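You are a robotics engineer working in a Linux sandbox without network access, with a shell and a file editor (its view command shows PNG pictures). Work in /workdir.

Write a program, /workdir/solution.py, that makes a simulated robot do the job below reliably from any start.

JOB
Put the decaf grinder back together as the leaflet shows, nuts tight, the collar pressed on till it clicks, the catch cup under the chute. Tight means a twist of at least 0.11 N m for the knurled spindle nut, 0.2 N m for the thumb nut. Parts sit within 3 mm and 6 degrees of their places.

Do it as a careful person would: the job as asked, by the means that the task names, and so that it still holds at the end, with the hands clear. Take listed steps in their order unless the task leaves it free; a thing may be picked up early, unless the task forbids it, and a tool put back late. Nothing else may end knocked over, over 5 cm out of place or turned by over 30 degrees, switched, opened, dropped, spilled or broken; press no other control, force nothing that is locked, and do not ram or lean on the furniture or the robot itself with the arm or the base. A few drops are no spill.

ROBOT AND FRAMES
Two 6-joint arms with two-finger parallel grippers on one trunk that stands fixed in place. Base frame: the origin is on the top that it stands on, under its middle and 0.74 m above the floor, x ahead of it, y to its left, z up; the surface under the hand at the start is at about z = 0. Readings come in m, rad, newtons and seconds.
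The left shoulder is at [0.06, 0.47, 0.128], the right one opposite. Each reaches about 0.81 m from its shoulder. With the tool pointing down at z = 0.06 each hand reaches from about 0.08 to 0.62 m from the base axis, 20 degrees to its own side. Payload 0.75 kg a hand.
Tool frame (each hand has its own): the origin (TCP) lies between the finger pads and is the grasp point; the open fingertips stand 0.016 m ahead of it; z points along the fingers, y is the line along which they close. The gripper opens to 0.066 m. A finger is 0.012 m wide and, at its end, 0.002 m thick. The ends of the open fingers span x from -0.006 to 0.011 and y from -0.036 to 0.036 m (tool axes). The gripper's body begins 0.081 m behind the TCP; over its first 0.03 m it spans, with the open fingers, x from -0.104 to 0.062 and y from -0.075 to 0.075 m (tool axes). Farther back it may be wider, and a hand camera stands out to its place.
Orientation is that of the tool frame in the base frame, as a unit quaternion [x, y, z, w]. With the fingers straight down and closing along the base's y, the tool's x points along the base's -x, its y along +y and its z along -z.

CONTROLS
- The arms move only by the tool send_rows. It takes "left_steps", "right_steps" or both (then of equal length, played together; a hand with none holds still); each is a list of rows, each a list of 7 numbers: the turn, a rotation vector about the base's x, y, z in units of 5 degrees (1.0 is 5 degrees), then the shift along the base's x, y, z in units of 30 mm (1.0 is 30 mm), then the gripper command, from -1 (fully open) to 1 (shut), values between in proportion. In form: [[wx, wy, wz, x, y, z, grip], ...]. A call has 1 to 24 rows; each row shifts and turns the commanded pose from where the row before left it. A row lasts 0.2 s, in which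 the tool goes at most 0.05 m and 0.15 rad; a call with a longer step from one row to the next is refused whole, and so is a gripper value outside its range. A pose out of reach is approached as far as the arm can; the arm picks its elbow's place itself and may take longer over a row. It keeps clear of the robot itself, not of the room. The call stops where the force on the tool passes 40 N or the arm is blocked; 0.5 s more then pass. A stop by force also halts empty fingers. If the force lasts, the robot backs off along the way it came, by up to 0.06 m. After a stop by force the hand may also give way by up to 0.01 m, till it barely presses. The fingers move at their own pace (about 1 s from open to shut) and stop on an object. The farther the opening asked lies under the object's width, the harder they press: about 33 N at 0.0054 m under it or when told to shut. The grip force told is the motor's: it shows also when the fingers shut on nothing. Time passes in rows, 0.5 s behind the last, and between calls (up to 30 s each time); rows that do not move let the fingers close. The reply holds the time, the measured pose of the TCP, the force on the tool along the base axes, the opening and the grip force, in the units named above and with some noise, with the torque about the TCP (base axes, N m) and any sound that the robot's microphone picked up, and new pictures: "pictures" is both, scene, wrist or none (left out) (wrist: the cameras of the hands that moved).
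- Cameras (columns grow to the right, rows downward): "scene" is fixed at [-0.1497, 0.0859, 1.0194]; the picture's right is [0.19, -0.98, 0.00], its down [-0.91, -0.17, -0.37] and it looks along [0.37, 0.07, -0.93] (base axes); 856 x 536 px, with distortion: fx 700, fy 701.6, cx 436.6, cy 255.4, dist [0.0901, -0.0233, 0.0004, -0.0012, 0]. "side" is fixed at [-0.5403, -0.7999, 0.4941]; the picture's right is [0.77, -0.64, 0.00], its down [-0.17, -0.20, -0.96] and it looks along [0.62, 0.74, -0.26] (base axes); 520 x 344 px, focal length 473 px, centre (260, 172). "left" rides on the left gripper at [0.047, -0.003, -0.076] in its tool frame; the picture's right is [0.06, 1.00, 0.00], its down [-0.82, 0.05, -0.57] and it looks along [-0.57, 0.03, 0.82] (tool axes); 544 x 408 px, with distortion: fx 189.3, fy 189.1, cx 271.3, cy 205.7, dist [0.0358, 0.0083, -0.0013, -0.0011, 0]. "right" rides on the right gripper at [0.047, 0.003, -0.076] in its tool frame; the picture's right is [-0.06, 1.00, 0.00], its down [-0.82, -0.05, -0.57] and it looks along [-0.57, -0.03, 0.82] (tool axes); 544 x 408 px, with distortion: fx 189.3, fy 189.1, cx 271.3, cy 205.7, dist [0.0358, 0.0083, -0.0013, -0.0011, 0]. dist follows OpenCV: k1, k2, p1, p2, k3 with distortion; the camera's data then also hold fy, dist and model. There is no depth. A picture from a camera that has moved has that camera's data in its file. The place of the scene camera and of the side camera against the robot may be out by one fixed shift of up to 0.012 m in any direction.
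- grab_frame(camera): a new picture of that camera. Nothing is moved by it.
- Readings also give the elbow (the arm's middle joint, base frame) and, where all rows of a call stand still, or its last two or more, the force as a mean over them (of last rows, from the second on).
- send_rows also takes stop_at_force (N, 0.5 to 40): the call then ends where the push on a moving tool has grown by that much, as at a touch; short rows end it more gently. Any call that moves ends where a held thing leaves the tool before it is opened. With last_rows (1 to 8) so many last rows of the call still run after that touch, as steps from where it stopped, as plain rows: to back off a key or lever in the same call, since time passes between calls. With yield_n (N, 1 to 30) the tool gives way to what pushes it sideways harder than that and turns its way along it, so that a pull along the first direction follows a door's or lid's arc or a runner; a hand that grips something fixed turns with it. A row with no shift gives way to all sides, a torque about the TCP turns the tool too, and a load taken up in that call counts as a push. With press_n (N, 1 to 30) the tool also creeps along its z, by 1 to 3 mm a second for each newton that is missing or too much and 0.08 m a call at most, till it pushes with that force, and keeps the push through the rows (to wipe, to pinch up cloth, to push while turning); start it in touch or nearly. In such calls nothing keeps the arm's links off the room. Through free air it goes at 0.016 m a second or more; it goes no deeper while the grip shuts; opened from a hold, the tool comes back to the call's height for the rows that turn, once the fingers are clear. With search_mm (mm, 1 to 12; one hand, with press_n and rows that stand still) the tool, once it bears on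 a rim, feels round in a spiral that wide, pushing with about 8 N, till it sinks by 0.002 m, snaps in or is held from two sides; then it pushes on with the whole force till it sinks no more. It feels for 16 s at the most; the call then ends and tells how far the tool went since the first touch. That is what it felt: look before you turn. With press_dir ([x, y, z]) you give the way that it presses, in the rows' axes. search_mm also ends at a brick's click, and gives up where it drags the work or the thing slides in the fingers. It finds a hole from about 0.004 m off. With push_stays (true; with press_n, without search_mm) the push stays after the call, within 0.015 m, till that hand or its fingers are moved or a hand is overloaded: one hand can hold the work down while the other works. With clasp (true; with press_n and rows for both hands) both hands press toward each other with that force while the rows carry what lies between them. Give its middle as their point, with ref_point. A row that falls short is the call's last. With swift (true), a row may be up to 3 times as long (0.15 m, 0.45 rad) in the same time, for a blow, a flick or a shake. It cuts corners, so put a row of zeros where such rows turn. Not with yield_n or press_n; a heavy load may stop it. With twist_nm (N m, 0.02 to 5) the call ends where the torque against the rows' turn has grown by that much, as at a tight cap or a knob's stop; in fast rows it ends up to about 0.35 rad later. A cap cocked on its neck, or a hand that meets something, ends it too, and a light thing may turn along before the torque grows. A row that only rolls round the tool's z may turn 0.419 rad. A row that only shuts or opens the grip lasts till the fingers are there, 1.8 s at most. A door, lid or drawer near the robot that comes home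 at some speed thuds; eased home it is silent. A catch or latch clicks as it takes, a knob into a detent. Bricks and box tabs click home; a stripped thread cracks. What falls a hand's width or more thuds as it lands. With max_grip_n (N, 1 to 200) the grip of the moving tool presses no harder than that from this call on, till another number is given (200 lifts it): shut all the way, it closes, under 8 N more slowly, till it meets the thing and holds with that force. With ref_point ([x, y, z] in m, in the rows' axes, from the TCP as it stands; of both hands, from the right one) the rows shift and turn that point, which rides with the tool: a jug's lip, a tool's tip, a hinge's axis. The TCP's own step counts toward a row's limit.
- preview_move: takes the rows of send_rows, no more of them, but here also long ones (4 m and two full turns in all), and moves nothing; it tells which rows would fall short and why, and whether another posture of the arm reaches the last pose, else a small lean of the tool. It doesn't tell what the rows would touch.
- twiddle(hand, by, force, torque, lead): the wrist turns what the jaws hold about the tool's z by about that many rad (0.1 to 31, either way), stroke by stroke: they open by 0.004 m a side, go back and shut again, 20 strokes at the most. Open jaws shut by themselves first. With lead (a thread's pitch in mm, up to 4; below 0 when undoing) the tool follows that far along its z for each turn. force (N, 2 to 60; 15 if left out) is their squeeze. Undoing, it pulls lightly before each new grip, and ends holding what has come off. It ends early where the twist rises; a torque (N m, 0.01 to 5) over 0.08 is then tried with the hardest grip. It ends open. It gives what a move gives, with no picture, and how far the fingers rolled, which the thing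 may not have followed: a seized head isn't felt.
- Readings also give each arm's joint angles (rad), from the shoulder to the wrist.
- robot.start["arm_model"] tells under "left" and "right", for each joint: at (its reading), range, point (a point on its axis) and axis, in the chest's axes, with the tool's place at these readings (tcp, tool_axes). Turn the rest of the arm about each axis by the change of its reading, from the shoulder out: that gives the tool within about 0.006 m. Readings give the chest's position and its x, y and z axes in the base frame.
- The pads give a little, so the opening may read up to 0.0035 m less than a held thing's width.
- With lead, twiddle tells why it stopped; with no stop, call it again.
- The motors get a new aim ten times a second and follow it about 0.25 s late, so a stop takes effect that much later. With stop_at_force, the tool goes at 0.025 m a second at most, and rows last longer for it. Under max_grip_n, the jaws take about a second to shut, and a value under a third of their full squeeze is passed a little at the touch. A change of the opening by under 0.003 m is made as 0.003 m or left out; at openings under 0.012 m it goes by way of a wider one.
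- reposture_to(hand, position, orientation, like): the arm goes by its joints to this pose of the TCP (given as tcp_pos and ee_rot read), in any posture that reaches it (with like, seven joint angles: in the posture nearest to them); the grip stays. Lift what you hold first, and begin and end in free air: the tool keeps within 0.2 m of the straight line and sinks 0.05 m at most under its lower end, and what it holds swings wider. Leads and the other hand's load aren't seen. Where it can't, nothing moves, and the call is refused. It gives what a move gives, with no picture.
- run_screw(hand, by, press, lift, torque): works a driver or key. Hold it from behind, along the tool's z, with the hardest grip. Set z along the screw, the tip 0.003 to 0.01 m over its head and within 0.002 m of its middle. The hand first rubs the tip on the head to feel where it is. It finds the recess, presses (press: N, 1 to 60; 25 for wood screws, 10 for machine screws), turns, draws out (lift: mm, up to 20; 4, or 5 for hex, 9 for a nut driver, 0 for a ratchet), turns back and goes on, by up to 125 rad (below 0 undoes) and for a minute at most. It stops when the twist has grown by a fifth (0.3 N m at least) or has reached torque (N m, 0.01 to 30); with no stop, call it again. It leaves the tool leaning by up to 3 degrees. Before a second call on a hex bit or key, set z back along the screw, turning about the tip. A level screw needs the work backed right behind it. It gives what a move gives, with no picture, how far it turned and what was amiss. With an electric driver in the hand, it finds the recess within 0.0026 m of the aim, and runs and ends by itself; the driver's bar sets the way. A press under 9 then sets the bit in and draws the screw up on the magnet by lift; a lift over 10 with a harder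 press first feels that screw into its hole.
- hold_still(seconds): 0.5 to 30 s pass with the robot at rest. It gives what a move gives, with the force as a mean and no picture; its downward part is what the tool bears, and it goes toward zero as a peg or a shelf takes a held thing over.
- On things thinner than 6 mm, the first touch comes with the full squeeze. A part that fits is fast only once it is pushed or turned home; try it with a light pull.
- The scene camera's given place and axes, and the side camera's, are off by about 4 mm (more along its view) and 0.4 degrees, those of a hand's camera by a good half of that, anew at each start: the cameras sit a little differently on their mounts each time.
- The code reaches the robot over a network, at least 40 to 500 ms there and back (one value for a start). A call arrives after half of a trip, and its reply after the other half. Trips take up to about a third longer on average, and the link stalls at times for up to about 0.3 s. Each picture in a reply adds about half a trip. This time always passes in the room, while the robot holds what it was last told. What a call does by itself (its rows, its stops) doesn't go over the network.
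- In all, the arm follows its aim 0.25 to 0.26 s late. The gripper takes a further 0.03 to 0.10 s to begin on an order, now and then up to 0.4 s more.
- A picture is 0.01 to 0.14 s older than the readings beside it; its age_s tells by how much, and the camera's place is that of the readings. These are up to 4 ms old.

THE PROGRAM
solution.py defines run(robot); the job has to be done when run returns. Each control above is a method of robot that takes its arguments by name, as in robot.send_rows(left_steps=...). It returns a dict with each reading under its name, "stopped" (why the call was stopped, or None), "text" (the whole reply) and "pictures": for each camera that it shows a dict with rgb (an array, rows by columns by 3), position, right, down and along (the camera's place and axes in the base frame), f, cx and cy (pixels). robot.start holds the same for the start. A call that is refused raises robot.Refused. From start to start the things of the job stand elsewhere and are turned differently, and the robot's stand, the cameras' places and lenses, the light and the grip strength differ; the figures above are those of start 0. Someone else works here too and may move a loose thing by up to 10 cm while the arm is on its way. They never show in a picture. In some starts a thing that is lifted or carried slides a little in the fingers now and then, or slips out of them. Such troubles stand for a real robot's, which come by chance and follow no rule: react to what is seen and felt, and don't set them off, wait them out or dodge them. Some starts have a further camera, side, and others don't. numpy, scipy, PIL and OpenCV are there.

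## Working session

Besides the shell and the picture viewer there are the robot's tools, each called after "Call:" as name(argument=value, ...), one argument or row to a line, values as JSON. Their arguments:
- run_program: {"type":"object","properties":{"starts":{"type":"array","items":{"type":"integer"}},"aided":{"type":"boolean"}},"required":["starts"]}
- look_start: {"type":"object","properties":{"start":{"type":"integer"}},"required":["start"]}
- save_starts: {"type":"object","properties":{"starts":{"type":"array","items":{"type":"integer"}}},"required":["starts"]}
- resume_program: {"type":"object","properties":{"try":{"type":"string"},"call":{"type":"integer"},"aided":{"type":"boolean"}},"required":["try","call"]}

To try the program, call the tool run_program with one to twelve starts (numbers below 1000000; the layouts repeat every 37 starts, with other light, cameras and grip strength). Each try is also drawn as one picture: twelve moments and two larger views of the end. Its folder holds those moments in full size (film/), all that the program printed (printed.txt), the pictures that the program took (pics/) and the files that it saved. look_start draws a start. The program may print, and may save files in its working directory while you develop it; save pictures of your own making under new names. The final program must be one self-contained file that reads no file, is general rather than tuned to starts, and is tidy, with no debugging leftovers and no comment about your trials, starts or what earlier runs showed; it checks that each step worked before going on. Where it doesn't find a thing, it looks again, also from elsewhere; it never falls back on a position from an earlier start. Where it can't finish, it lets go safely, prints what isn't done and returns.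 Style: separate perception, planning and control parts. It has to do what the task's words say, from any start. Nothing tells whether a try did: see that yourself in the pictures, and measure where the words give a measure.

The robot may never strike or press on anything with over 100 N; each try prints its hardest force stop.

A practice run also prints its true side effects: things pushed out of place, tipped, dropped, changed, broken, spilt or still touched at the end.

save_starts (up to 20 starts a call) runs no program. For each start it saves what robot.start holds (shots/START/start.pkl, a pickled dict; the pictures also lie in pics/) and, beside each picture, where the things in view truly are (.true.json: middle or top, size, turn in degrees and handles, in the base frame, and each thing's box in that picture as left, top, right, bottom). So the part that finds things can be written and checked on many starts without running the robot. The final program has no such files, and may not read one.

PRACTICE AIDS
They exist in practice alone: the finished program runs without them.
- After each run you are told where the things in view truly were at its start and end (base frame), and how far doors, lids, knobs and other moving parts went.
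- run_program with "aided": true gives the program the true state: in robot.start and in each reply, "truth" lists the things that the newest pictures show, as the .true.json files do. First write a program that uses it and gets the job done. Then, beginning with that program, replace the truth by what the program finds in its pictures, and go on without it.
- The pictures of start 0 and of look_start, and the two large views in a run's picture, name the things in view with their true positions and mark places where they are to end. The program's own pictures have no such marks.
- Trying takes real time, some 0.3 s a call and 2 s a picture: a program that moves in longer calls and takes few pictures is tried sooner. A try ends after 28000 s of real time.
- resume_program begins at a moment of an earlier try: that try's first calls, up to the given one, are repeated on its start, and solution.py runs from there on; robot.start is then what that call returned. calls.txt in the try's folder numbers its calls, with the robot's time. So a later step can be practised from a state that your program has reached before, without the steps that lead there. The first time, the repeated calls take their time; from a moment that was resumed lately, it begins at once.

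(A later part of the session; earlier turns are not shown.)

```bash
        if not -0.005 < arm.opening - kind.width < 0.003:
            arm.open_to(open_width(kind))
            arm.glide(withdrawn(arm.tool, rise(kind)))
            raise Mishap(f"the fingers did not get hold of the {kind.name}")
        held = pose((held[1, 2] / held[2, 2], 0, 0)) @ held
        held[1, 3] = 0.0
        self.bench.things.remove(thing)
        self.load = Load(arm, kind, held)
        arm.glide(withdrawn(lifted(arm.tool, 0.008), 0.022))
        self.check_load()

    def check_load(self):
        """Looks how the part lies in the fingers. Returns the view."""
        load = self.load
        view = load.arm.view()
        if load.arm.opening < 0.4 * load.kind.width:
            self.load = None
            raise Mishap(f"the {load.kind.name} has slipped out of the fingers")
        held = self.bench.sight_load(view, load.kind, load.held)
        if held is not None:
            load.held = held
        view.screens += [(solid, inverse(load.arm.rig.mount()) @ load.held) for solid in load.kind.solids]
        return view

    def let_go(self, height):
        """Opens the fingers, and draws the hand up till they are this far above where they were."""
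        arm, kind = self.load.arm, self.load.kind
        arm.open_to(release_width(kind))
        self.load = None
        arm.glide(withdrawn(arm.tool, height))

    def set_down(self, place):
        load = self.load
        cost, turn = self.planner.placing(self.planner.room(load.arm), load.kind, load.held, [lifted(place, HOVER), place])
        if cost == np.inf:
            raise Stuck(f"there is no way to set the {load.kind.name} down")
        place = place @ upright(yaw=turn)
        self.go(load.arm, load.tool_for(lifted(place, HOVER)))
        self.check_load()
        load.arm.sink_to(load.tool_for(lifted(place, 0.005)), tolerance=0.002, slack=0.002)
        load.arm.feel(load.tool_for(lifted(place, -0.012)), give=0.002)
        self.bench.things.append(Thing(load.kind, Spot(*load.place[:2, 3], heading(load.place[:, 0]))))
        self.let_go(rise(load.kind))

    def fetch(self, step):
        """Gets the step's part into the hand that is to fit it."""
        for _ in range(3):
            thing = self.find(step)
            plan = self.approach(step, thing)
            self.pick(plan, thing)
            if plan.relay is None:
                return plan
            self.set_down(plan.relay)
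        raise Stuck(f"the {step.kind.name} cannot be brought into reach")

    # ---- fitting parts

    def motor_near(self, view, step):
        """The motor's upright pose, such that the step's place is where this view has it."""
        seen = self.bench.sight_motor(view)
        if seen is None:
            return self.bench.motor.pose()
        entry = step.at(step.entry)
        return upright(*carry(seen, entry[:3, 3]), heading(seen[:, 0])) @ inverse(entry)

    def present(self, step):
        """Holds the part over its place. Returns the motor's pose as seen from there, and the part's turn."""
        load = self.load
        cost, turn = self.planner.fitting(self.planner.room(load.arm), step, load.held)
        if cost == np.inf:
            raise Mishap(f"the {step.kind.name} cannot be fitted as it is held")
        turn = upright(yaw=turn)
        self.go(load.arm, load.tool_for(self.bench.motor.pose() @ step.path()[0] @ turn))
        self.bench.motor_touched()
        return self.motor_near(self.check_load(), step), turn

    def insert(self, step, motor, turn, goal):
        """Lowers the part till its foot is at the height goal, and tries beside the place where it meets a rim."""
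        load, arm = self.load, self.load.arm
        for number, nudge in enumerate(self.NUDGES):
            def tool_at(height):
                return load.tool_for(motor @ upright(*nudge) @ step.at(height) @ turn)

            if number % 5 == 0:
                arm.glide(tool_at(step.entry + 0.009), pace=0.3)
                motor = self.motor_near(self.check_load(), step)
            arm.sink_to(tool_at(step.entry + 0.003))
            free = arm.feel(tool_at(max(step.entry - 0.008, goal - 0.006)))
            if free and step.entry - goal > 0.02:
                arm.glide(tool_at(goal + 0.006), pace=0.25, learn=False)
            if free:
                arm.feel(tool_at(goal - 0.008))
            if (inverse(motor) @ load.place)[2, 3] < goal + min(0.003, (step.entry - goal) / 2 + 0.0015):
                return motor
            arm.glide(tool_at(step.entry + 0.006), pace=0.25)
        raise Mishap(f"the {step.kind.name} does not go into its place")

    def stroke(self, arm, step, tilt, yaws, **options):
        """Turns the hand about the nut's post, on through the yaws."""
        if not tilt:
            return arm.roll(arm.joints[5] + wrapped(yaws[-1] - heading(-arm.tool[:3, 0]) - (yaws[-1] - yaws[0])) + yaws[-1] - yaws[0], **options)
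        post = upright(*carry(self.bench.motor.pose(), [*step.place, 0])[:2])
        tool, now = arm.tool, heading(-arm.tool[:3, 0])
        return arm.follow([arm.rig.joints(post @ upright(yaw=yaw - now) @ inverse(post) @ tool) for yaw in yaws], learn=False, **options)

    def screw(self, step, tilt):
        """Runs a nut down its post, stroke by stroke, and tightens it. The hand holds it on the post at first."""
        arm, kind = self.load.arm, step.kind
        room = self.planner.room(arm)
        yaws = self.planner.arc(room, step, tilt)
        needed = 2 * np.pi * (step.start - step.seat) / step.PITCH
        turned, idle = 0.0, 0.06
        for count in range(40):
            now = heading(-arm.tool[:3, 0])
            rest = yaws[np.argmin(np.abs(wrapped(np.array(yaws) - now))):]
            before = arm.joints[5]
            stopped = self.stroke(arm, step, tilt, rest, twist_nm=0.1)
            turned += before - arm.joints[5]
            self.note("stroke", step, turned=turned, twist=arm.twist, stopped=stopped)
            if stopped:
                now, twists = heading(-arm.tool[:3, 0]), []
                rest = np.array(yaws[np.argmin(np.abs(wrapped(np.array(yaws) - now))):])
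                for yaw in np.arange(rest[0] - 0.05, max(rest[-1], rest[0] - 1.3), -0.05):
                    self.stroke(arm, step, tilt, [yaw + 0.05, yaw])
                    twists.append(-arm.twist - idle)
                    if twists[-1] > 1.7 * step.twist:
                        break
                self.note("wring", step, twists=np.array(twists))
                if twists and max(twists) > 1.1 * step.twist and (len(twists) > 20 or twists[-1] > 1.7 * step.twist):
                    return
            if turned > needed + 15:
                break
            arm.open_to(release_width(kind))
            if count % 3 == 0:
                self.bench.motor_touched()
                motor = self.motor_near(arm.view(), step)
            self.stroke(arm, step, tilt, rest[::-1] + yaws[::-1][len(rest):] if not stopped else [y for y in yaws[::-1] if y > yaw])
            arm.sink_to(grasp_pose(kind, motor @ step.at(step.seat + step.LIFT), yaws[0], tilt), tolerance=0.0009, slack=0.0018, tries=5)
            arm.open_to(0.0)
            if abs(arm.opening - kind.width) > 0.004:
                raise Mishap(f"the {kind.name} is not on its post")
        raise Mishap(f"the {kind.name} does not get tight")

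    def press(self, step, motor, turn):
        """Presses the part till it clicks."""
        load, arm = self.load, self.load.arm
        arm.sounds.clear()
        for depth in np.arange(0.002, 0.03, 0.0015):
            if depth == 0.002:
                top = (inverse(motor) @ load.place)[2, 3]
            stopped = arm.step(load.tool_for(motor @ step.at(top - depth) @ turn), learn=False)
            self.note("press", step, depth=depth, force=arm.force, foot=(inverse(motor) @ load.place)[2, 3], sounds=arm.sounds)
            if arm.sounds or stopped or arm.force[2] > 35:
                break

    def slide(self, step, motor, turn):
        load, arm = self.load, self.load.arm
        _, outside, home = (motor @ place @ turn for place in step.path())
        arm.sink_to(load.tool_for(outside), slack=0.001)
        arm.feel(load.tool_for(pose(shift=0.012 * motor[:3, 1]) @ home), stride=0.003, give=0.004)
        arm.feel(lifted(arm.tool, -0.005), stride=0.001, give=0.001)

    def fit(self, step):
        plan = self.fetch(step)
        arm = plan.arm
        motor, turn = self.present(step)
        if isinstance(step, Sliding):
            self.slide(step, motor, turn)
        elif isinstance(step, Screwing):
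            self.insert(step, motor, turn, step.start)
            self.note("inserted", step)
            self.screw(step, plan.tilt)
        else:
            motor = self.insert(step, motor, turn, step.seat + (0.006 if isinstance(step, Clicking) else 0))
            if isinstance(step, Clicking):
                self.press(step, motor, turn)
        self.note("home", step)
        self.let_go(step.kind.height - step.kind.tip + 0.012)
        self.bench.fitted.append(step)
        self.bench.shape.bare_posts = [post for post in self.bench.shape.bare_posts if gap(post, step.place) > 0.01]
        self.bench.motor_touched()
        view = arm.view()
        self.note("fitted", step, off=self.bench.sight_fitted(view, step, self.motor_near(view, step)), quality=self.bench.last)

    def prepare(self):
        for side in SIDES[::-1]:
            self.rest(self.arms[side])
        self.look_round()
        self.survey(self.arms["left"])

    def do(self):
        self.prepare()
        for step in STEPS:
            self.fit(step)
        for arm in self.arms.values():
            self.rest(arm)
E
cat > dev/h.py <<'E'

# ---- dev harness
import pickle,time,traceback,inspect
np.set_printoptions(precision=2,suppress=True,linewidth=200)
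BYNAME={k.name:k for k in KINDS}
class Log:
    def __init__(s,robot,start):
        s.r=robot;s.start=start;s.Refused=robot.Refused;s.truth={};s.n=0;s.trace=[];s.note(start);s.keys=set(start)
    def note(s,r):
        for n in {t['name'] for t in r.get('truth') or []}: s.truth[n]=[dict(t,call=s.n) for t in r['truth'] if t['name']==n]
    def __getattr__(s,k):
        def f(**kw):
            r=getattr(s.r,k)(**kw);s.n+=1;s.note(r);s.last=r
            s.trace.append((s.n,k,kw,{a:b for a,b in r.items() if a not in('pictures','text','truth')}))
            if k=='preview_move' and 'every row is in reach' not in r['text']: print('   preview:',r['text'][:200].replace('\n',' '))
            if k=='send_rows':
                new={a:r[a] for a in set(r)-s.keys if 'mean force' not in a and 'allow' not in a}
                if new or r['stopped'] and 'torque' not in r['stopped']: print('   call',s.n,new,r['stopped'])
            return r
        return f
class DevJob(Job):
    def __init__(s,robot,start=None):
        s.r=Log(robot,start or robot.start);super().__init__(s.r);s.rec=[];s.t0=time.time();s.marks={};s.hook()
    def hook(s):
        for a in s.arms.values():
            def f(course,a=a,**k):
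                q0=a.joints;r=Arm.follow(a,course,**k)
                s.r.trace[-1][3]['lag']=dict(side=a.side,q0=q0,q=a.joints,aim=a.aim,way=a.way.copy(),goal=course[-1],ok=k.get('learn',True) and a.anchored and not r,by=inspect.stack(0)[1].function);return r
            def v(a=a):
                w=Arm.view(a);s.keep(a.side,inspect.stack(0)[1].function,w.posture,a.opening,a.rig.value.copy());return w
            a.follow=f;a.view=v
    def keep(s,cam,tag,q,opening=None,rig=None):
        s.rec.append(dict(tag=tag+' '+(s.load.kind.name if s.load else getattr(s,'now','')),hand=cam,pic=s.r.last['pictures'][cam],q=q,opening=opening,truth=dict(s.r.truth),rig=rig,call=s.r.n,
            held=s.load and s.load.held.copy(),arms={h:(a.joints,a.opening) for h,a in s.arms.items()},fitted=len(s.bench.fitted)))
    def tru(s,kind,near):
        L=s.r.truth.get(kind.name)
        if not L:return ''
        t=min(L,key=lambda t:gap(t['centre'],near));m=s.r.truth['grinder motor'][0]
        loc=carry(inverse(upright(*m['centre'][:2],0,np.radians(m['yaw']))),t['centre'])*1000
        return f"true local {loc[:2].round(1)} z {t['foot_top_z']} tilt {t['tilt']} yaw {t['yaw']} (age {s.r.n-t['call']})"
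    def note(s,what,step,**k):
        x=''
        if what in('home','inserted','fitted','wring'):
            if what!='fitted' and s.r.truth: s.load.arm.view()
            x=s.tru(step.kind,carry(s.bench.motor.pose(),[*step.place,0]))
            if what in('home','inserted'): x+=f" believed {(inverse(s.bench.motor.pose())@s.load.place)[:3,3]*1000} F {s.load.arm.force}"
        print(f'  {s.r.n} {what}',{a:(b*1000 if a in('off','foot','depth') and b is not None else b).round(2) if isinstance(b,(np.ndarray,np.floating)) else b for a,b in k.items()} or '',x)
    def check_load(s):
        s.bench.last=None;h=s.load.held;v=super().check_load();l=s.bench.last
        print(f'  {s.r.n} load',l and (round(l[0],2),round(l[1],1),l[2]*1000),'->',twist_between(h,s.load.held)*1000,s.load.arm.opening);return v
    def pick(s,plan,thing):
        print(f'  {s.r.n} plan',plan.arm.side,f'cost {plan.cost:.1f} yaw {plan.yaw:.2f} tilt {plan.tilt}',None if plan.relay is None else plan.relay[:2,3],'at',thing.spot.value*1000,[t['centre'] for t in s.r.truth.get(thing.kind.name,[])]);super().pick(plan,thing)
    def fit(s,step):
        s.now=step.kind.name;print(f'== {step.kind.name} call {s.r.n} real {time.time()-s.t0:.0f}s');s.mark(STEPS.index(step));super().fit(step)
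    def mark(s,i):
        n=s.r.n;a=s.arms['left'];s.marks[i]=(n,pickle.dumps(dict(rigs={h:a.rig.value for h,a in s.arms.items()},lag={h:(a.lag.state,a.lag.doubt) for h,a in s.arms.items()},motor=s.bench.motor.value,leaflet=s.bench.leaflet,
            things=[(t.kind.name,t.spot.value) for t in s.bench.things],surveyed=[a.side for a in s.surveyed],grip={h:a.grip for h,a in s.arms.items()})))
    def restore(s,O,i):
        for h,a in s.arms.items():
            a.rig.value=O['rigs'][h].copy();a.lag.state,a.lag.doubt=O['lag'][h];a.grip=O['grip'][h]
            if h in O['surveyed']: a.rig.guess=a.rig.value.copy();a.rig.spread=a.rig.spread*.05;s.surveyed.add(a)
        b=s.bench;b.motor=Spot(*O['motor'],.001,.005);b.leaflet=O['leaflet'];b.things=[Thing(BYNAME[n],Spot(*v)) for n,v in O['things']];b.fitted=list(STEPS[:i])
        b.shape.bare_posts=[p for p in b.shape.bare_posts if all(gap(p,t.place)>.01 for t in b.fitted)];s.r.keys|=set(s.r.start)
    def save(s):
        pickle.dump(dict(rec=s.rec,trace=s.r.trace,marks=s.marks,spot=s.bench.motor and s.bench.motor.value,rigs={h:a.rig.value for h,a in s.arms.items()}),open('rec.pkl','wb'));print('calls',s.r.n,f'real {time.time()-s.t0:.0f}s')
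class Aided(DevJob):
    def look_round(s):
        s.r.grab_frame(camera='scene');s.keep('scene','scene',None);rng=np.random.default_rng(s.r.n);b=s.bench;b.things=[]
        for n,L in s.r.truth.items():
            for t in L:
                c=np.array(t['centre'][:2])+rng.normal(0,.002,2);y=np.radians(t['yaw'])
                if n=='grinder motor': b.motor=b.motor or Spot(*c,y+rng.normal(0,.01))
                elif n=='grinder leaflet': b.leaflet=upright(*c,0,y)@upright(y=-.0965)
                elif n in BYNAME and t['foot_top_z'][0]<.005 and c[1]>-.4: b.things.append(Thing(BYNAME[n],Spot(*c,y if n!='sweeper' else 0)))
        b.clutter=[Solid(corners((.17,-.7,0),(.5,-.35,.12)))]
    def find(s,step):
        for k in range(2):
            c=[t for t in s.bench.things if t.kind is step.kind]
            if c: return min(c,key=lambda t:gap(t.spot.value,SHOULDER['left']))
            s.look_round()
        raise Stuck('not found')
def dev_run(robot,cls,old=None,i=0,steps=None):
    st=None
    if old:
        O=pickle.loads(pickle.load(open(f'/workdir/runs/{old}/rec.pkl','rb'))['marks'][i][1])
        st=robot.send_rows(left_steps=[[0]*6+[O['grip']['left']]],right_steps=[[0]*6+[O['grip']['right']]],pictures='both')
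    j=cls(robot,st)
    try:
        if old:
            j.restore(O,i)
            for step in STEPS[i:steps]: j.fit(step)
        else: j.do()
    except Exception: print(traceback.format_exc()[-700:])
    finally: j.save()
E
echo "def run(robot): dev_run(robot,Aided)" > dev/r.py; dev/mk.sh dev/h.py dev/r.py; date
```

```text
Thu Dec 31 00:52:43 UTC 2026
```

Call:
run_program(
  starts=[0],
  aided=true,
)

```text
start 0: the program ran to its end; ended at 108 s after 76 calls; force stops 0; side effects: none; picture: runs/023_start0/film.png
truly, at the start (base frame, m): grinder motor middle [0.324, 0.17, 0.078], turned -90.0 degrees; brass bearing middle [0.136, 0.265, 0.004], turned 5.0 degrees; sweeper middle [0.182, 0.249, 0.005], turned 85.0 degrees; cone burr middle [0.268, 0.407, 0.01], turned 144.0 degrees; red bush middle [0.441, 0.303, 0.005], turned -165.0 degrees; burr housing middle [0.357, 0.524, 0.017], turned -1.0 degrees; ring burr middle [0.306, -0.034, 0.014], turned -81.0 degrees; bean hopper middle [0.339, -0.202, 0.038], turned -71.0 degrees; knobbed lid middle [0.155, 0.011, 0.014], turned 133.0 degrees; catch cup middle [0.16, 0.108, 0.029], turned 67.0 degrees; knurled spindle nut middle [0.148, 0.356, 0.006], turned -105.0 degrees; thumb nut middle [0.385, 0.299, 0.007], turned 158.0 degrees; thumb nut middle [0.16, -0.089, 0.007], turned 51.0 degrees; grind collar middle [0.437, -0.084, 0.015], turned -80.0 degrees; grinder leaflet middle [0.575, 0.284, 0.133], turned -90.0 degrees
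truly, at the end (base frame, m): grinder motor middle [0.324, 0.17, 0.078], turned -90.0 degrees; brass bearing middle [0.356, 0.17, 0.104], turned -13.0 degrees; sweeper middle [0.242, 0.326, 0.005], turned 89.0 degrees; cone burr middle [0.268, 0.407, 0.01], turned 144.0 degrees; red bush middle [0.441, 0.303, 0.005], turned -165.0 degrees; burr housing middle [0.357, 0.524, 0.017], turned -1.0 degrees; ring burr middle [0.306, -0.034, 0.014], turned -81.0 degrees; bean hopper middle [0.339, -0.202, 0.038], turned -71.0 degrees; knobbed lid middle [0.155, 0.011, 0.014], turned 133.0 degrees; catch cup middle [0.16, 0.108, 0.029], turned 67.0 degrees; knurled spindle nut middle [0.148, 0.356, 0.006], turned -105.0 degrees; thumb nut middle [0.385, 0.299, 0.007], turned 158.0 degrees; thumb nut middle [0.16, -0.089, 0.007], turned 51.0 degrees; grind collar middle [0.437, -0.084, 0.015], turned -80.0 degrees; tap handle middle [0.225, -0.43, 0.07], turned 90.0 degrees; tap handle middle [0.285, -0.43, 0.07], turned 90.0 degrees
== brass bearing call 17 real 17s
  20 plan left cost 1.2 yaw -0.79 tilt 0.0 None at [138.82 268.22  87.27] [[0.136, 0.265, 0.004]]
  32 load (np.float32(0.73), np.float64(9.9), array([-48.79, -41.67,  -0.02,  -0.42,   0.16,   2.3 ])) -> [-5.81 -5.43 -0.   -0.13 -0.08  0.29] 0.0207
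  34 load (np.float32(0.8), np.float64(7.6), array([-37.91, -30.89,  -0.33,  -0.63,   0.7 ,   2.42])) -> [-5.84 -4.58 -0.2  -0.2   0.2   0.14] 0.0207
  36 load (np.float32(0.77), np.float64(2.7), array([-13.81, -10.86,  -0.89,  -0.56,   0.52,   1.98])) -> [-2.9  -2.09 -0.36 -0.11  0.02  0.17] 0.0207
  70 home  true local [ 0. 32.] z [0.1, 0.108] tilt 0 yaw -13.0 (age 0) believed [ 0.67 31.73 99.56] F [ 2.5 -3.4 15.5]
  73 fitted {'off': array([-1.28, -0.52,  4.4 ]), 'quality': np.float32(0.62)} true local [ 0. 32.] z [0.1, 0.108] tilt 0 yaw -13.0 (age 0)
== sweeper call 73 real 61s
lution.py", line 1612, in do
    self.fit(step)
    ~~~~~~~~^^^^^^
  File "solution.py", line 1668, in fit
    s.now=step.kind.name;print(f'== {step.kind.name} call {s.r.n} real {time.time()-s.t0:.0f}s');s.mark(STEPS.index(step));super().fit(step)
                                                                                                                           ~~~~~~~~~~~^^^^^^
  File "solution.py", line 1582, in fit
    plan = self.fetch(step)
  File "solution.py", line 1467, in fetch
    plan = self.approach(step, thing)
  File "solution.py", line 1394, in approach
    raise Mishap(f"the {kind.name} is not where it was seen")
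<run_path>.Mishap: the sweeper is not where it was seen

calls 76 real 66s
```

```bash
cd /workdir; wc -l src/*.py dev/h.py dev/r.py; cat src/a_geometry.py src/b_robot.py
```

```text
  118 src/a_geometry.py
  107 src/b_robot.py
  227 src/c_grinder.py
  163 src/d_fit.py
  132 src/e_survey.py
   96 src/g_bench.py
  239 src/k_plan.py
  200 src/m_arm.py
  332 src/p_job.py
   94 dev/h.py
    1 dev/r.py
 1709 total
"""Put the decaf grinder back together as its leaflet shows.

The file has six parts: geometry, the models of robot and grinder, perception, planning, control, and the job.
Lengths are in metres and poses are 4 x 4 matrices. A twist is a turn (rotation vector) followed by a shift.
"""
from copy import copy
from dataclasses import dataclass
from itertools import product

import cv2
import numpy as np
from scipy.optimize import linear_sum_assignment
from scipy.spatial import ConvexHull
from scipy.spatial.transform import Rotation

MM = 0.001


# ======================================================================================================================
# Geometry
# ======================================================================================================================

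def pose(turn=(0, 0, 0), shift=(0, 0, 0)):
    matrix = np.eye(4)
    matrix[:3, :3] = cv2.Rodrigues(np.array(turn, float))[0]
    matrix[:3, 3] = shift
    return matrix


def upright(x=0.0, y=0.0, z=0.0, yaw=0.0):
    return pose((0, 0, yaw), (x, y, z))


def twisted(twist):
    return pose(twist[:3], twist[3:])


def inverse(matrix):
    result = np.eye(4)
    result[:3, :3] = matrix[:3, :3].T
    result[:3, 3] = -matrix[:3, :3].T @ matrix[:3, 3]
    return result


def carry(matrix, points):
    return np.asarray(points, float) @ matrix[:3, :3].T + matrix[:3, 3]


def turn_of(rotation):
    return Rotation.from_matrix(rotation[:3, :3]).as_rotvec()


def twist_between(first, second):
    """The twist, in the axes of the first pose, that leads to the second."""
    step = inverse(first) @ second
    return np.r_[turn_of(step), step[:3, 3]]


def adjoint(matrix):
    """Maps small twists in the axes of a pose to twists in the axes of its parent."""
    result = np.zeros((6, 6))
    result[:3, :3] = result[3:, 3:] = matrix[:3, :3]
    result[3:, :3] = np.cross(matrix[:3, 3], matrix[:3, :3].T).T
    return result


def lifted(matrix, height):
    return upright(z=height) @ matrix


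def heading(vector):
    return np.arctan2(vector[1], vector[0])


def wrapped(angle, period=2 * np.pi):
    return (angle + period / 2) % period - period / 2


def gap(first, second):
    """Distance between two places, seen from above."""
    return np.hypot(first[0] - second[0], first[1] - second[1])


def circle(radius, z=0.0, count=12, centre=(0.0, 0.0)):
    angles = np.arange(count) * 2 * np.pi / count
    return np.c_[centre[0] + radius * np.cos(angles), centre[1] + radius * np.sin(angles), np.full(count, z)]


def corners(low, high):
    return np.array(list(product(*zip(low, high))), float)


class Solid:
    """A convex body, given by its corners."""

    def __init__(self, points, margin=0.0):
        self.points = np.asarray(points, float)
        planes = np.unique(ConvexHull(self.points).equations.round(7), axis=0)
        self.normals, self.offsets = planes[:, :3], planes[:, 3] - margin

    def moved(self, place):
        solid = copy(self)
        solid.points, solid.normals = carry(place, self.points), self.normals @ place[:3, :3].T
        solid.offsets = self.offsets - solid.normals @ place[:3, 3]
        return solid

    def hides(self, eye, points):
        """Which of the points the eye cannot see past this body."""
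        start = self.normals @ eye + self.offsets
        slope = (points - eye) @ self.normals.T
        crossing = -start / np.where(np.abs(slope) < 1e-12, 1e-12, slope)
        enters = np.where(slope < 0, crossing, 0).max(axis=1)
        leaves = np.where(slope >= 0, crossing, 1).min(axis=1)
        return enters < np.minimum(leaves, 1) - 1e-3


def cylinder(radius, height, margin=0.0):
    return Solid(np.r_[circle(1.02 * radius), circle(1.02 * radius, height)], margin)


# ======================================================================================================================
# Model of the robot
# ======================================================================================================================

SIDES = ("left", "right")
MIRROR = {"left": -1.0, "right": 1.0}
SHOULDER = {"left": np.array([0.06, 0.47, 0.128]), "right": np.array([0.06, -0.47, 0.128])}
UPPER_ARM, FOREARM, HAND = np.array([0.05955, 0.0, 0.3]), 0.3, 0.1997
JOINTS_LOW = np.array([-2.9, -1.6, 0.42, -2.6, 0.25, -2.95])
JOINTS_HIGH = np.array([2.9, 1.16, 2.85, 2.6, 2.14, 2.95])
FULL_OPENING = 0.066
FINGERTIP = 16.3 * MM
FINGER = np.array([[8.68, 0.15, 16.35], [-1.75, 0.13, 16.34], [19.82, 24.1, -38.91], [-25.17, 6.2, -53.72],
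                   [-1.7, 2.0, 16.3], [8.7, 2.0, 16.3], [-27.0, 28.0, -54.0], [21.0, 42.0, -60.0],
                   [-28.0, 42.0, -78.0], [21.0, 42.0, -78.0], [-28.0, 8.0, -78.0], [10.0, 12.0, -78.0]]) * MM
FINGER_SOLID = Solid(FINGER, margin=1.2 * MM)


def camera_mount(side):
    """Where a hand's camera is meant to sit in the tool frame."""
    roll = np.radians(90 + 3.46 * MIRROR[side])
    return pose((0, 0, roll), (47.0 * MM, 2.82 * MM * MIRROR[side], -76.0 * MM)) @ pose((np.radians(-35.13), 0, 0))


def finger_poses(opening):
    """The frames of both fingers in the tool frame; the second is mirrored."""
    return [np.diag([1.0, sign, 1.0, 1.0]) @ upright(y=opening / 2) for sign in (1, -1)]


def links(side, joints):
    """The frame of each joint of an arm, and last the tool's."""
    mirror = MIRROR[side]
    steps = [((0, 0, mirror * joints[0]), SHOULDER[side]), ((0, joints[1], 0), (0, 0, 0)),
             ((0, joints[2], 0), UPPER_ARM), ((0, 0, mirror * joints[3]), (0, 0, FOREARM)),
             ((0, joints[4], 0), (0, 0, 0)), ((0, 0, mirror * joints[5]), (0, 0, 0)), ((0, 0, 0), (0, 0, HAND))]
    frames = [np.eye(4)]
    for turn, shift in steps:
        frames.append(frames[-1] @ pose(turn, shift))
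    return frames[1:]


def forward(side, joints):
    return links(side, joints)[-1]


def joint_twists(side, joints):
    """The tool's pose, and the twist in its own axes that each joint gives it."""
    *frames, tool = links(side, joints)
    axes = np.array([frame[:3, 1] if k in (1, 2, 4) else MIRROR[side] * frame[:3, 2] for k, frame in enumerate(frames)])
    shifts = np.cross(axes, [tool[:3, 3] - frame[:3, 3] for frame in frames])
    return tool, np.vstack([(axes @ tool[:3, :3]).T, (shifts @ tool[:3, :3]).T])


def backward(side, tool):
    """The joint angles, elbow up, that give a tool pose; the arm is stretched where it is too short."""
    wrist = tool[:3, 3] - HAND * tool[:3, 2] - SHOULDER[side]
    upper, kink = np.linalg.norm(UPPER_ARM), np.arctan2(UPPER_ARM[0], UPPER_ARM[2])
    bend = np.arccos(np.clip((wrist @ wrist - upper ** 2 - FOREARM ** 2) / (2 * upper * FOREARM), -1, 1))
    lean = np.arctan2(np.hypot(*wrist[:2]), wrist[2]) - np.arctan2(FOREARM * np.sin(bend), upper + FOREARM * np.cos(bend))
    hand = (pose((0, 0, heading(wrist))) @ pose((0, lean + bend, 0)))[:3, :3].T @ tool[:3, :3]
    mirror = MIRROR[side]
    return np.array([mirror * heading(wrist), lean - kink, bend + kink, mirror * np.arctan2(hand[1, 2], hand[0, 2]),
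                     np.arccos(np.clip(hand[2, 2], -1, 1)), mirror * np.arctan2(hand[2, 1], -hand[2, 0])])


def joint_room(joints):
    """How far the nearest joint is from the end of its useful range."""
    return min((joints - JOINTS_LOW).min(), (JOINTS_HIGH - joints).min())


def pointing_down(place, yaw=0.0, tilt=0.0):
    """A tool pose. The camera looks along the heading yaw; tilt swings the fingers forward that way."""
    return pose((0, 0, yaw), place) @ pose((0, np.pi - tilt, 0))


def box_points(low, high, spacing=0.018):
    """Points on the faces of a box."""
    points = np.array(list(product(*[np.linspace(a, b, 2 + int((b - a) / spacing)) for a, b in zip(low, high)])))
    return points[((points == low) | (points == high)).any(axis=1)]


def finger_points():
    heights = np.array([11, 3, -6, -17, -30, -45, -60, -76])
    back, front, outside = (np.interp(-heights, (-16.3, 39, 60), sizes)
                            for sizes in ((-1.8, -22, -28), (8.7, 20, 21), (2, 24, 42)))
    return np.array([[a + share * (b - a), y, z] for a, b, outer, z in zip(back, front, outside, heights)
                     for share in (0, 0.5, 1) for y in (0, outer)]) * MM


HAND_BOXES = np.array([[[-38, -75, -150], [38, 75, -80]], [[30, -22, -110], [63, 22, -66]],
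                       [[-105, -26, -150], [-38, 26, -92]]]) * MM
HAND_POINTS, FINGER_POINTS = np.concatenate([box_points(*box) for box in HAND_BOXES]), finger_points()
PLINTHS = [solid.moved(upright(*SHOULDER[side][:2])) for side in SIDES
           for solid in (cylinder(0.108, 0.02), cylinder(0.062, 0.17))]
TRUNK = cylinder(0.055, 1.0)


def arm_balls(side, joints, tool, opening):
    """Centres and radii of balls that cover an arm, with the room that each of its parts needs."""
    frames = links(side, joints)
    shoulder, elbow, wrist = (frames[k][:3, 3] for k in (1, 2, 4))
    bones = np.r_[np.linspace(shoulder, elbow, 6)[4:], np.linspace(elbow, wrist, 9), np.linspace(wrist, tool[:3, 3], 9)[1:3]]
    fingers = np.concatenate([carry(tool @ frame, FINGER_POINTS) for frame in finger_poses(opening)])
    return (np.r_[bones, carry(tool, HAND_POINTS), fingers],
            np.repeat([0.05, 0.007, 0.0025], [len(bones), len(HAND_POINTS), len(fingers)]))
```

```bash
cd /workdir; cat src/c_grinder.py
```

```text
# ======================================================================================================================
# Model of the grinder
# ======================================================================================================================

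def rim(radius, z, centre=(0.0, 0.0)):
    """Points and tangents of a level circle; a negative radius gives the edge of a hole."""
    points = circle(abs(radius), z, int(np.clip(abs(radius) / (0.35 * MM), 16, 56)), centre)
    tangents = np.cross([0, 0, 1], points - [*centre, z]) / radius
    return points, tangents


def line(start, end, count):
    start, end = np.array(start, float), np.array(end, float)
    points = start + ((np.arange(count) + 0.5) / count)[:, None] * (end - start)
    return points, np.tile((end - start) / np.linalg.norm(end - start), (count, 1))


def strip(start, end, width, count):
    """Both long edges of a level strip."""
    start, end = np.array(start, float), np.array(end, float)
    across = np.cross(end - start, [0, 0, 1]) * width / 2 / np.linalg.norm(end - start)
    return joined([line(start + across, end + across, count), line(end - across, start - across, count)])


def joined(edges):
    return tuple(np.concatenate(column) for column in zip(*edges))


def chosen(edges, keep):
    return edges[0][keep], edges[1][keep]


def box_outline(low, high, rounding, eye, axes):
    """Those edges of a rounded box, along the given axes, that stand against the background for this eye."""
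    low, high = np.array(low) + rounding, np.array(high) - rounding
    edges = [(np.zeros((0, 3)), np.zeros((0, 3)))]
    for axis, first, second in product(axes, (-1, 1), (-1, 1)):
        across, signs = [(axis + 1) % 3, (axis + 2) % 3], np.array([first, second])
        start = low.copy()
        start[across] = np.where(signs > 0, high[across], low[across])
        toward = (eye - start)[across] * signs
        options = wrapped(heading(toward) + np.array([-1, 1]) * np.arccos(min(1, rounding / np.hypot(*toward))))
        angle = options[np.abs(options - np.pi / 4).argmin()]
        if 0.1 < angle < np.pi / 2 - 0.1:
            outward = np.zeros(3)
            outward[across] = signs * [np.cos(angle), np.sin(angle)]
            ends = [start + rounding * outward, start + rounding * outward + np.eye(3)[axis] * (high - low)[axis]]
            order = 1 if np.cross(ends[1] - ends[0], eye - start) @ outward > 0 else -1
            edges.append(line(*ends[::order], max(4, int((high - low)[axis] / (8 * MM)))))
    return joined(edges)


class Motor:
    """The motor in its own frame: the origin lies under the middle of the plate, and the chute points along -y."""
    plate = np.array([[-94.8, -90.6, 0.0], [94.8, 90.6, 13.4]]) * MM
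    body = np.array([[-87.4, -18.5, 0.0], [87.4, 85.6, 100.0]]) * MM
    plate_rounding, body_rounding = 6.6 * MM, 8.9 * MM
    spindle = np.array([0.0, 31.0, 154.1]) * MM
    stud = np.array([66.0, 31.0, 119.3]) * MM
    spindle_tip, stud_tip = 3.2 * MM, 3.1 * MM
    rail_end = np.array([29.4, -73.0, 19.0]) * MM
    rail_width = 3.65 * MM
    cup_stop = -24.0 * MM
    chute = np.array([[-10.0, -60.0, 72.0], [10.0, -18.0, 100.0]]) * MM
    blocks = [Solid(corners(*body), 2 * MM), Solid(corners(*chute), 2 * MM)]

    def __init__(self):
        self.bare_posts = [self.spindle, self.stud, self.stud * [-1, 1, 1]]
        self.solids = [Solid(corners(*box)) for box in (self.plate, self.body, self.chute)]
        self.solids += [cylinder(4 * MM, post[2] + MM).moved(upright(*post[:2])) for post in self.bare_posts]
        self.solids.append(Solid(corners(self.rail_end * [-1.07, 1, 0], self.rail_end * [1.07, 0, 1])))

    def edges(self, eye):
        rails = [strip(end, [end[0], self.cup_stop - 3 * MM, end[2]], self.rail_width, 8)
                 for end in (self.rail_end, self.rail_end * [-1, 1, 1])]
        low = joined([box_outline(*self.plate, self.plate_rounding, eye, (0, 1)), *rails])
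        edges = [chosen(low, ~np.any([block.hides(eye, low[0]) for block in self.blocks], axis=0))]
        body = box_outline(*self.body, self.body_rounding, eye, (0, 1, 2))
        behind = body[0] + (body[0] - eye) * ((body[0][:, 2] - self.plate[1, 2]) / (eye[2] - body[0][:, 2]))[:, None]
        edges.append(chosen(body, (np.abs(behind[:, :2]) > self.plate[1, :2] + 4 * MM).any(axis=1)))
        for post in self.bare_posts:
            tip = rim(self.stud_tip if post[0] else self.spindle_tip, post[2], post[:2])
            edges.append(chosen(tip, (tip[0] - post) @ (eye - post) < 0.06 * self.stud_tip * np.linalg.norm(eye - post)))
        return joined(edges)


class Leaflet:
    """The leaflet stands like a tent. The origin lies under the middle of its face's foot, and y points behind it."""
    width, height, lean, depth = 0.42, 0.265, 0.152, 0.193
    solid = Solid([[x, *corner] for x, corner in product((-width / 2, width / 2), ((0, 0), (lean, height), (depth, 0)))])


class Fingers:
    """The edges of both fingers that the hand's own camera sees against the room."""

    def __init__(self, opening):
        tip, heel, front, back = FINGER[:4]
        one = joined([line(tip + 0.03 * (front - tip), tip + 0.7 * (front - tip), 16),
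                      line(heel + 0.15 * (tip - heel), heel + 0.85 * (tip - heel), 6),
                      line(heel + 0.8 * (back - heel), heel + 0.03 * (back - heel), 16)])
        self.outline = joined([(carry(frame, one[0]), one[1] @ frame[:3, :3] * frame[1, 1])
                               for frame in finger_poses(opening)])

    def edges(self, _eye):
        return self.outline


class Kind:
    """A kind of loose part, standing upright on its own origin. Lengths are given in millimetres.

    rims: the radius and height of each edge that shows from above, the top's outer edge first.
    grip: its width where it is held, and the height of the fingertips then.
    """
    period = None

    def __init__(self, name, radius, height, rims, grip):
        self.name, self.radius, self.height = name, radius * MM, height * MM
        self.rims = np.array(rims) * MM
        self.width, self.tip = np.array(grip) * MM
        self.outline = joined([rim(*each) for each in self.rims] + self.details())
        self.crown = cylinder(self.rims[0, 0], self.rims[0, 1], margin=0.5 * MM)
        self.solids = [cylinder(self.radius, self.height)]

    def details(self):
        return []

    def edges(self, eye):
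        points = self.outline[0]
        return chosen(self.outline, (points[:, 2] > self.rims[0, 1] - MM) | ~self.crown.hides(eye, points))


class Housing(Kind):
    period = np.pi
    ear = np.array([66.0, 12.0, 8.0]) * MM

    def __init__(self, *sizes):
        super().__init__(*sizes)
        reach, radius, height = self.ear
        self.solids.append(Solid(corners((-reach - radius, -radius, 0), (reach + radius, radius, height))))

    def details(self):
        reach, radius, height = self.ear
        edges = []
        for x in (-reach, reach):
            eye = rim(radius, height, (x, 0))
            edges += [rim(-4.25 * MM, height, (x, 0)), chosen(eye, np.abs(eye[0][:, 0]) > reach - 0.7 * radius)]
        return edges


class Sweeper(Kind):
    period = np.pi / 2

    def details(self):
        return [strip(end * [0.6, 0.6, 1], end, 2.5 * MM, 5) for end in circle(16.5 * MM, self.height, 4)]


BEARING = Kind("brass bearing", 10.5, 8, [(10.35, 8), (-4.23, 8)], (21, 1.2))
SWEEPER = Sweeper("sweeper", 17.4, 9, [(7.57, 9), (-4.19, 9), (17.35, 2.6)], (34.6, 1.0))
CONE = Kind("cone burr", 17.3, 20, [(8.94, 20), (-4.27, 20)], (34.6, 0.8))
BUSH = Kind("red bush", 8.8, 9, [(8.56, 9), (-4.22, 9)], (17.4, 1.2))
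SPINDLE_NUT = Kind("knurled spindle nut", 10.6, 12, [(10.6, 12), (-4.0, 12)], (20.6, 2.0))
HOUSING = Housing("burr housing", 28.6, 34, [(28.47, 34), (-24.88, 34)], (57, 16))
THUMB_NUT = Kind("thumb nut", 12.7, 14, [(12.63, 14), (-3.9, 14)], (25, 2.5))
RING = Kind("ring burr", 24.2, 28, [(23.9, 28), (-18.2, 28)], (48, 17))
COLLAR = Kind("grind collar", 32.7, 30, [(26.0, 30), (-20.1, 30), (32.7, 18.4)], (52, 21))
HOPPER = Kind("bean hopper", 29, 75, [(29.0, 75), (-26.15, 75)], (58, 52))
LID = Kind("knobbed lid", 29.2, 28, [(9.7, 27), (29.25, 8.7)], (20, 15))
CUP = Kind("catch cup", 26, 58, [(25.15, 57)], (51, 33))
KINDS = (BEARING, SWEEPER, CONE, BUSH, SPINDLE_NUT, HOUSING, THUMB_NUT, RING, COLLAR, HOPPER, LID, CUP)


class Step:
    """A step of the leaflet: where a part goes in the motor's frame. Lengths are given in millimetres.

    entry and seat: the heights of the part's foot where it first meets what it goes on, and where it is home.
    """

    def __init__(self, kind, place, entry, seat):
        self.kind, self.place, self.entry, self.seat = kind, np.array(place) * MM, entry * MM, seat * MM

    def at(self, height):
        return upright(*self.place, height)

    def path(self):
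        """The part's poses, from where it hovers in free air to where the fingers let go."""
        return [self.at(self.entry + HOVER), self.at(self.entry), self.at(self.seat)]


class OverSpindle(Step):
    """A part that has to pass over the spindle before it meets its seat."""

    def path(self):
        return [self.at(max(self.entry, SPINDLE_TOP + 4 * MM) + HOVER), self.at(self.entry), self.at(self.seat)]


class Screwing(Step):
    """A nut. Its thread begins at the height start, and it has to end with the given twist."""
    PITCH, LIFT = 1.25 * MM, 1.5 * MM

    def __init__(self, kind, place, entry, start, seat, twist):
        super().__init__(kind, place, entry, seat)
        self.start, self.twist = start * MM, twist


class Clicking(OverSpindle):
    """A part that is pressed home."""


class Sliding(Step):
    """A part that slides in along the motor's y."""
    RUN = 0.05

    def path(self):
        outside = upright(y=-self.RUN) @ self.at(self.seat + MM)
        return [lifted(outside, HOVER), outside, self.at(self.seat + MM)]


HOVER = 0.025
SPINDLE, SPINDLE_TOP = (0, 31), 155 * MM
STEPS = (Step(BEARING, SPINDLE, 155, 100), Step(SWEEPER, SPINDLE, 155, 108), Step(CONE, SPINDLE, 155, 117),
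         Step(BUSH, SPINDLE, 155, 137), Screwing(SPINDLE_NUT, SPINDLE, 155, 154.4, 146.8, 0.11),
         OverSpindle(HOUSING, SPINDLE, 120, 100),
         Screwing(THUMB_NUT, (-66, 31), 120, 115.5, 108, 0.2), Screwing(THUMB_NUT, (66, 31), 120, 115.5, 108, 0.2),
         OverSpindle(RING, SPINDLE, 134, 119), Clicking(COLLAR, SPINDLE, 140, 126),
         Step(HOPPER, SPINDLE, 160, 145), Step(LID, SPINDLE, 225, 212), Sliding(CUP, (0, -48), 13.4, 13.4))
```

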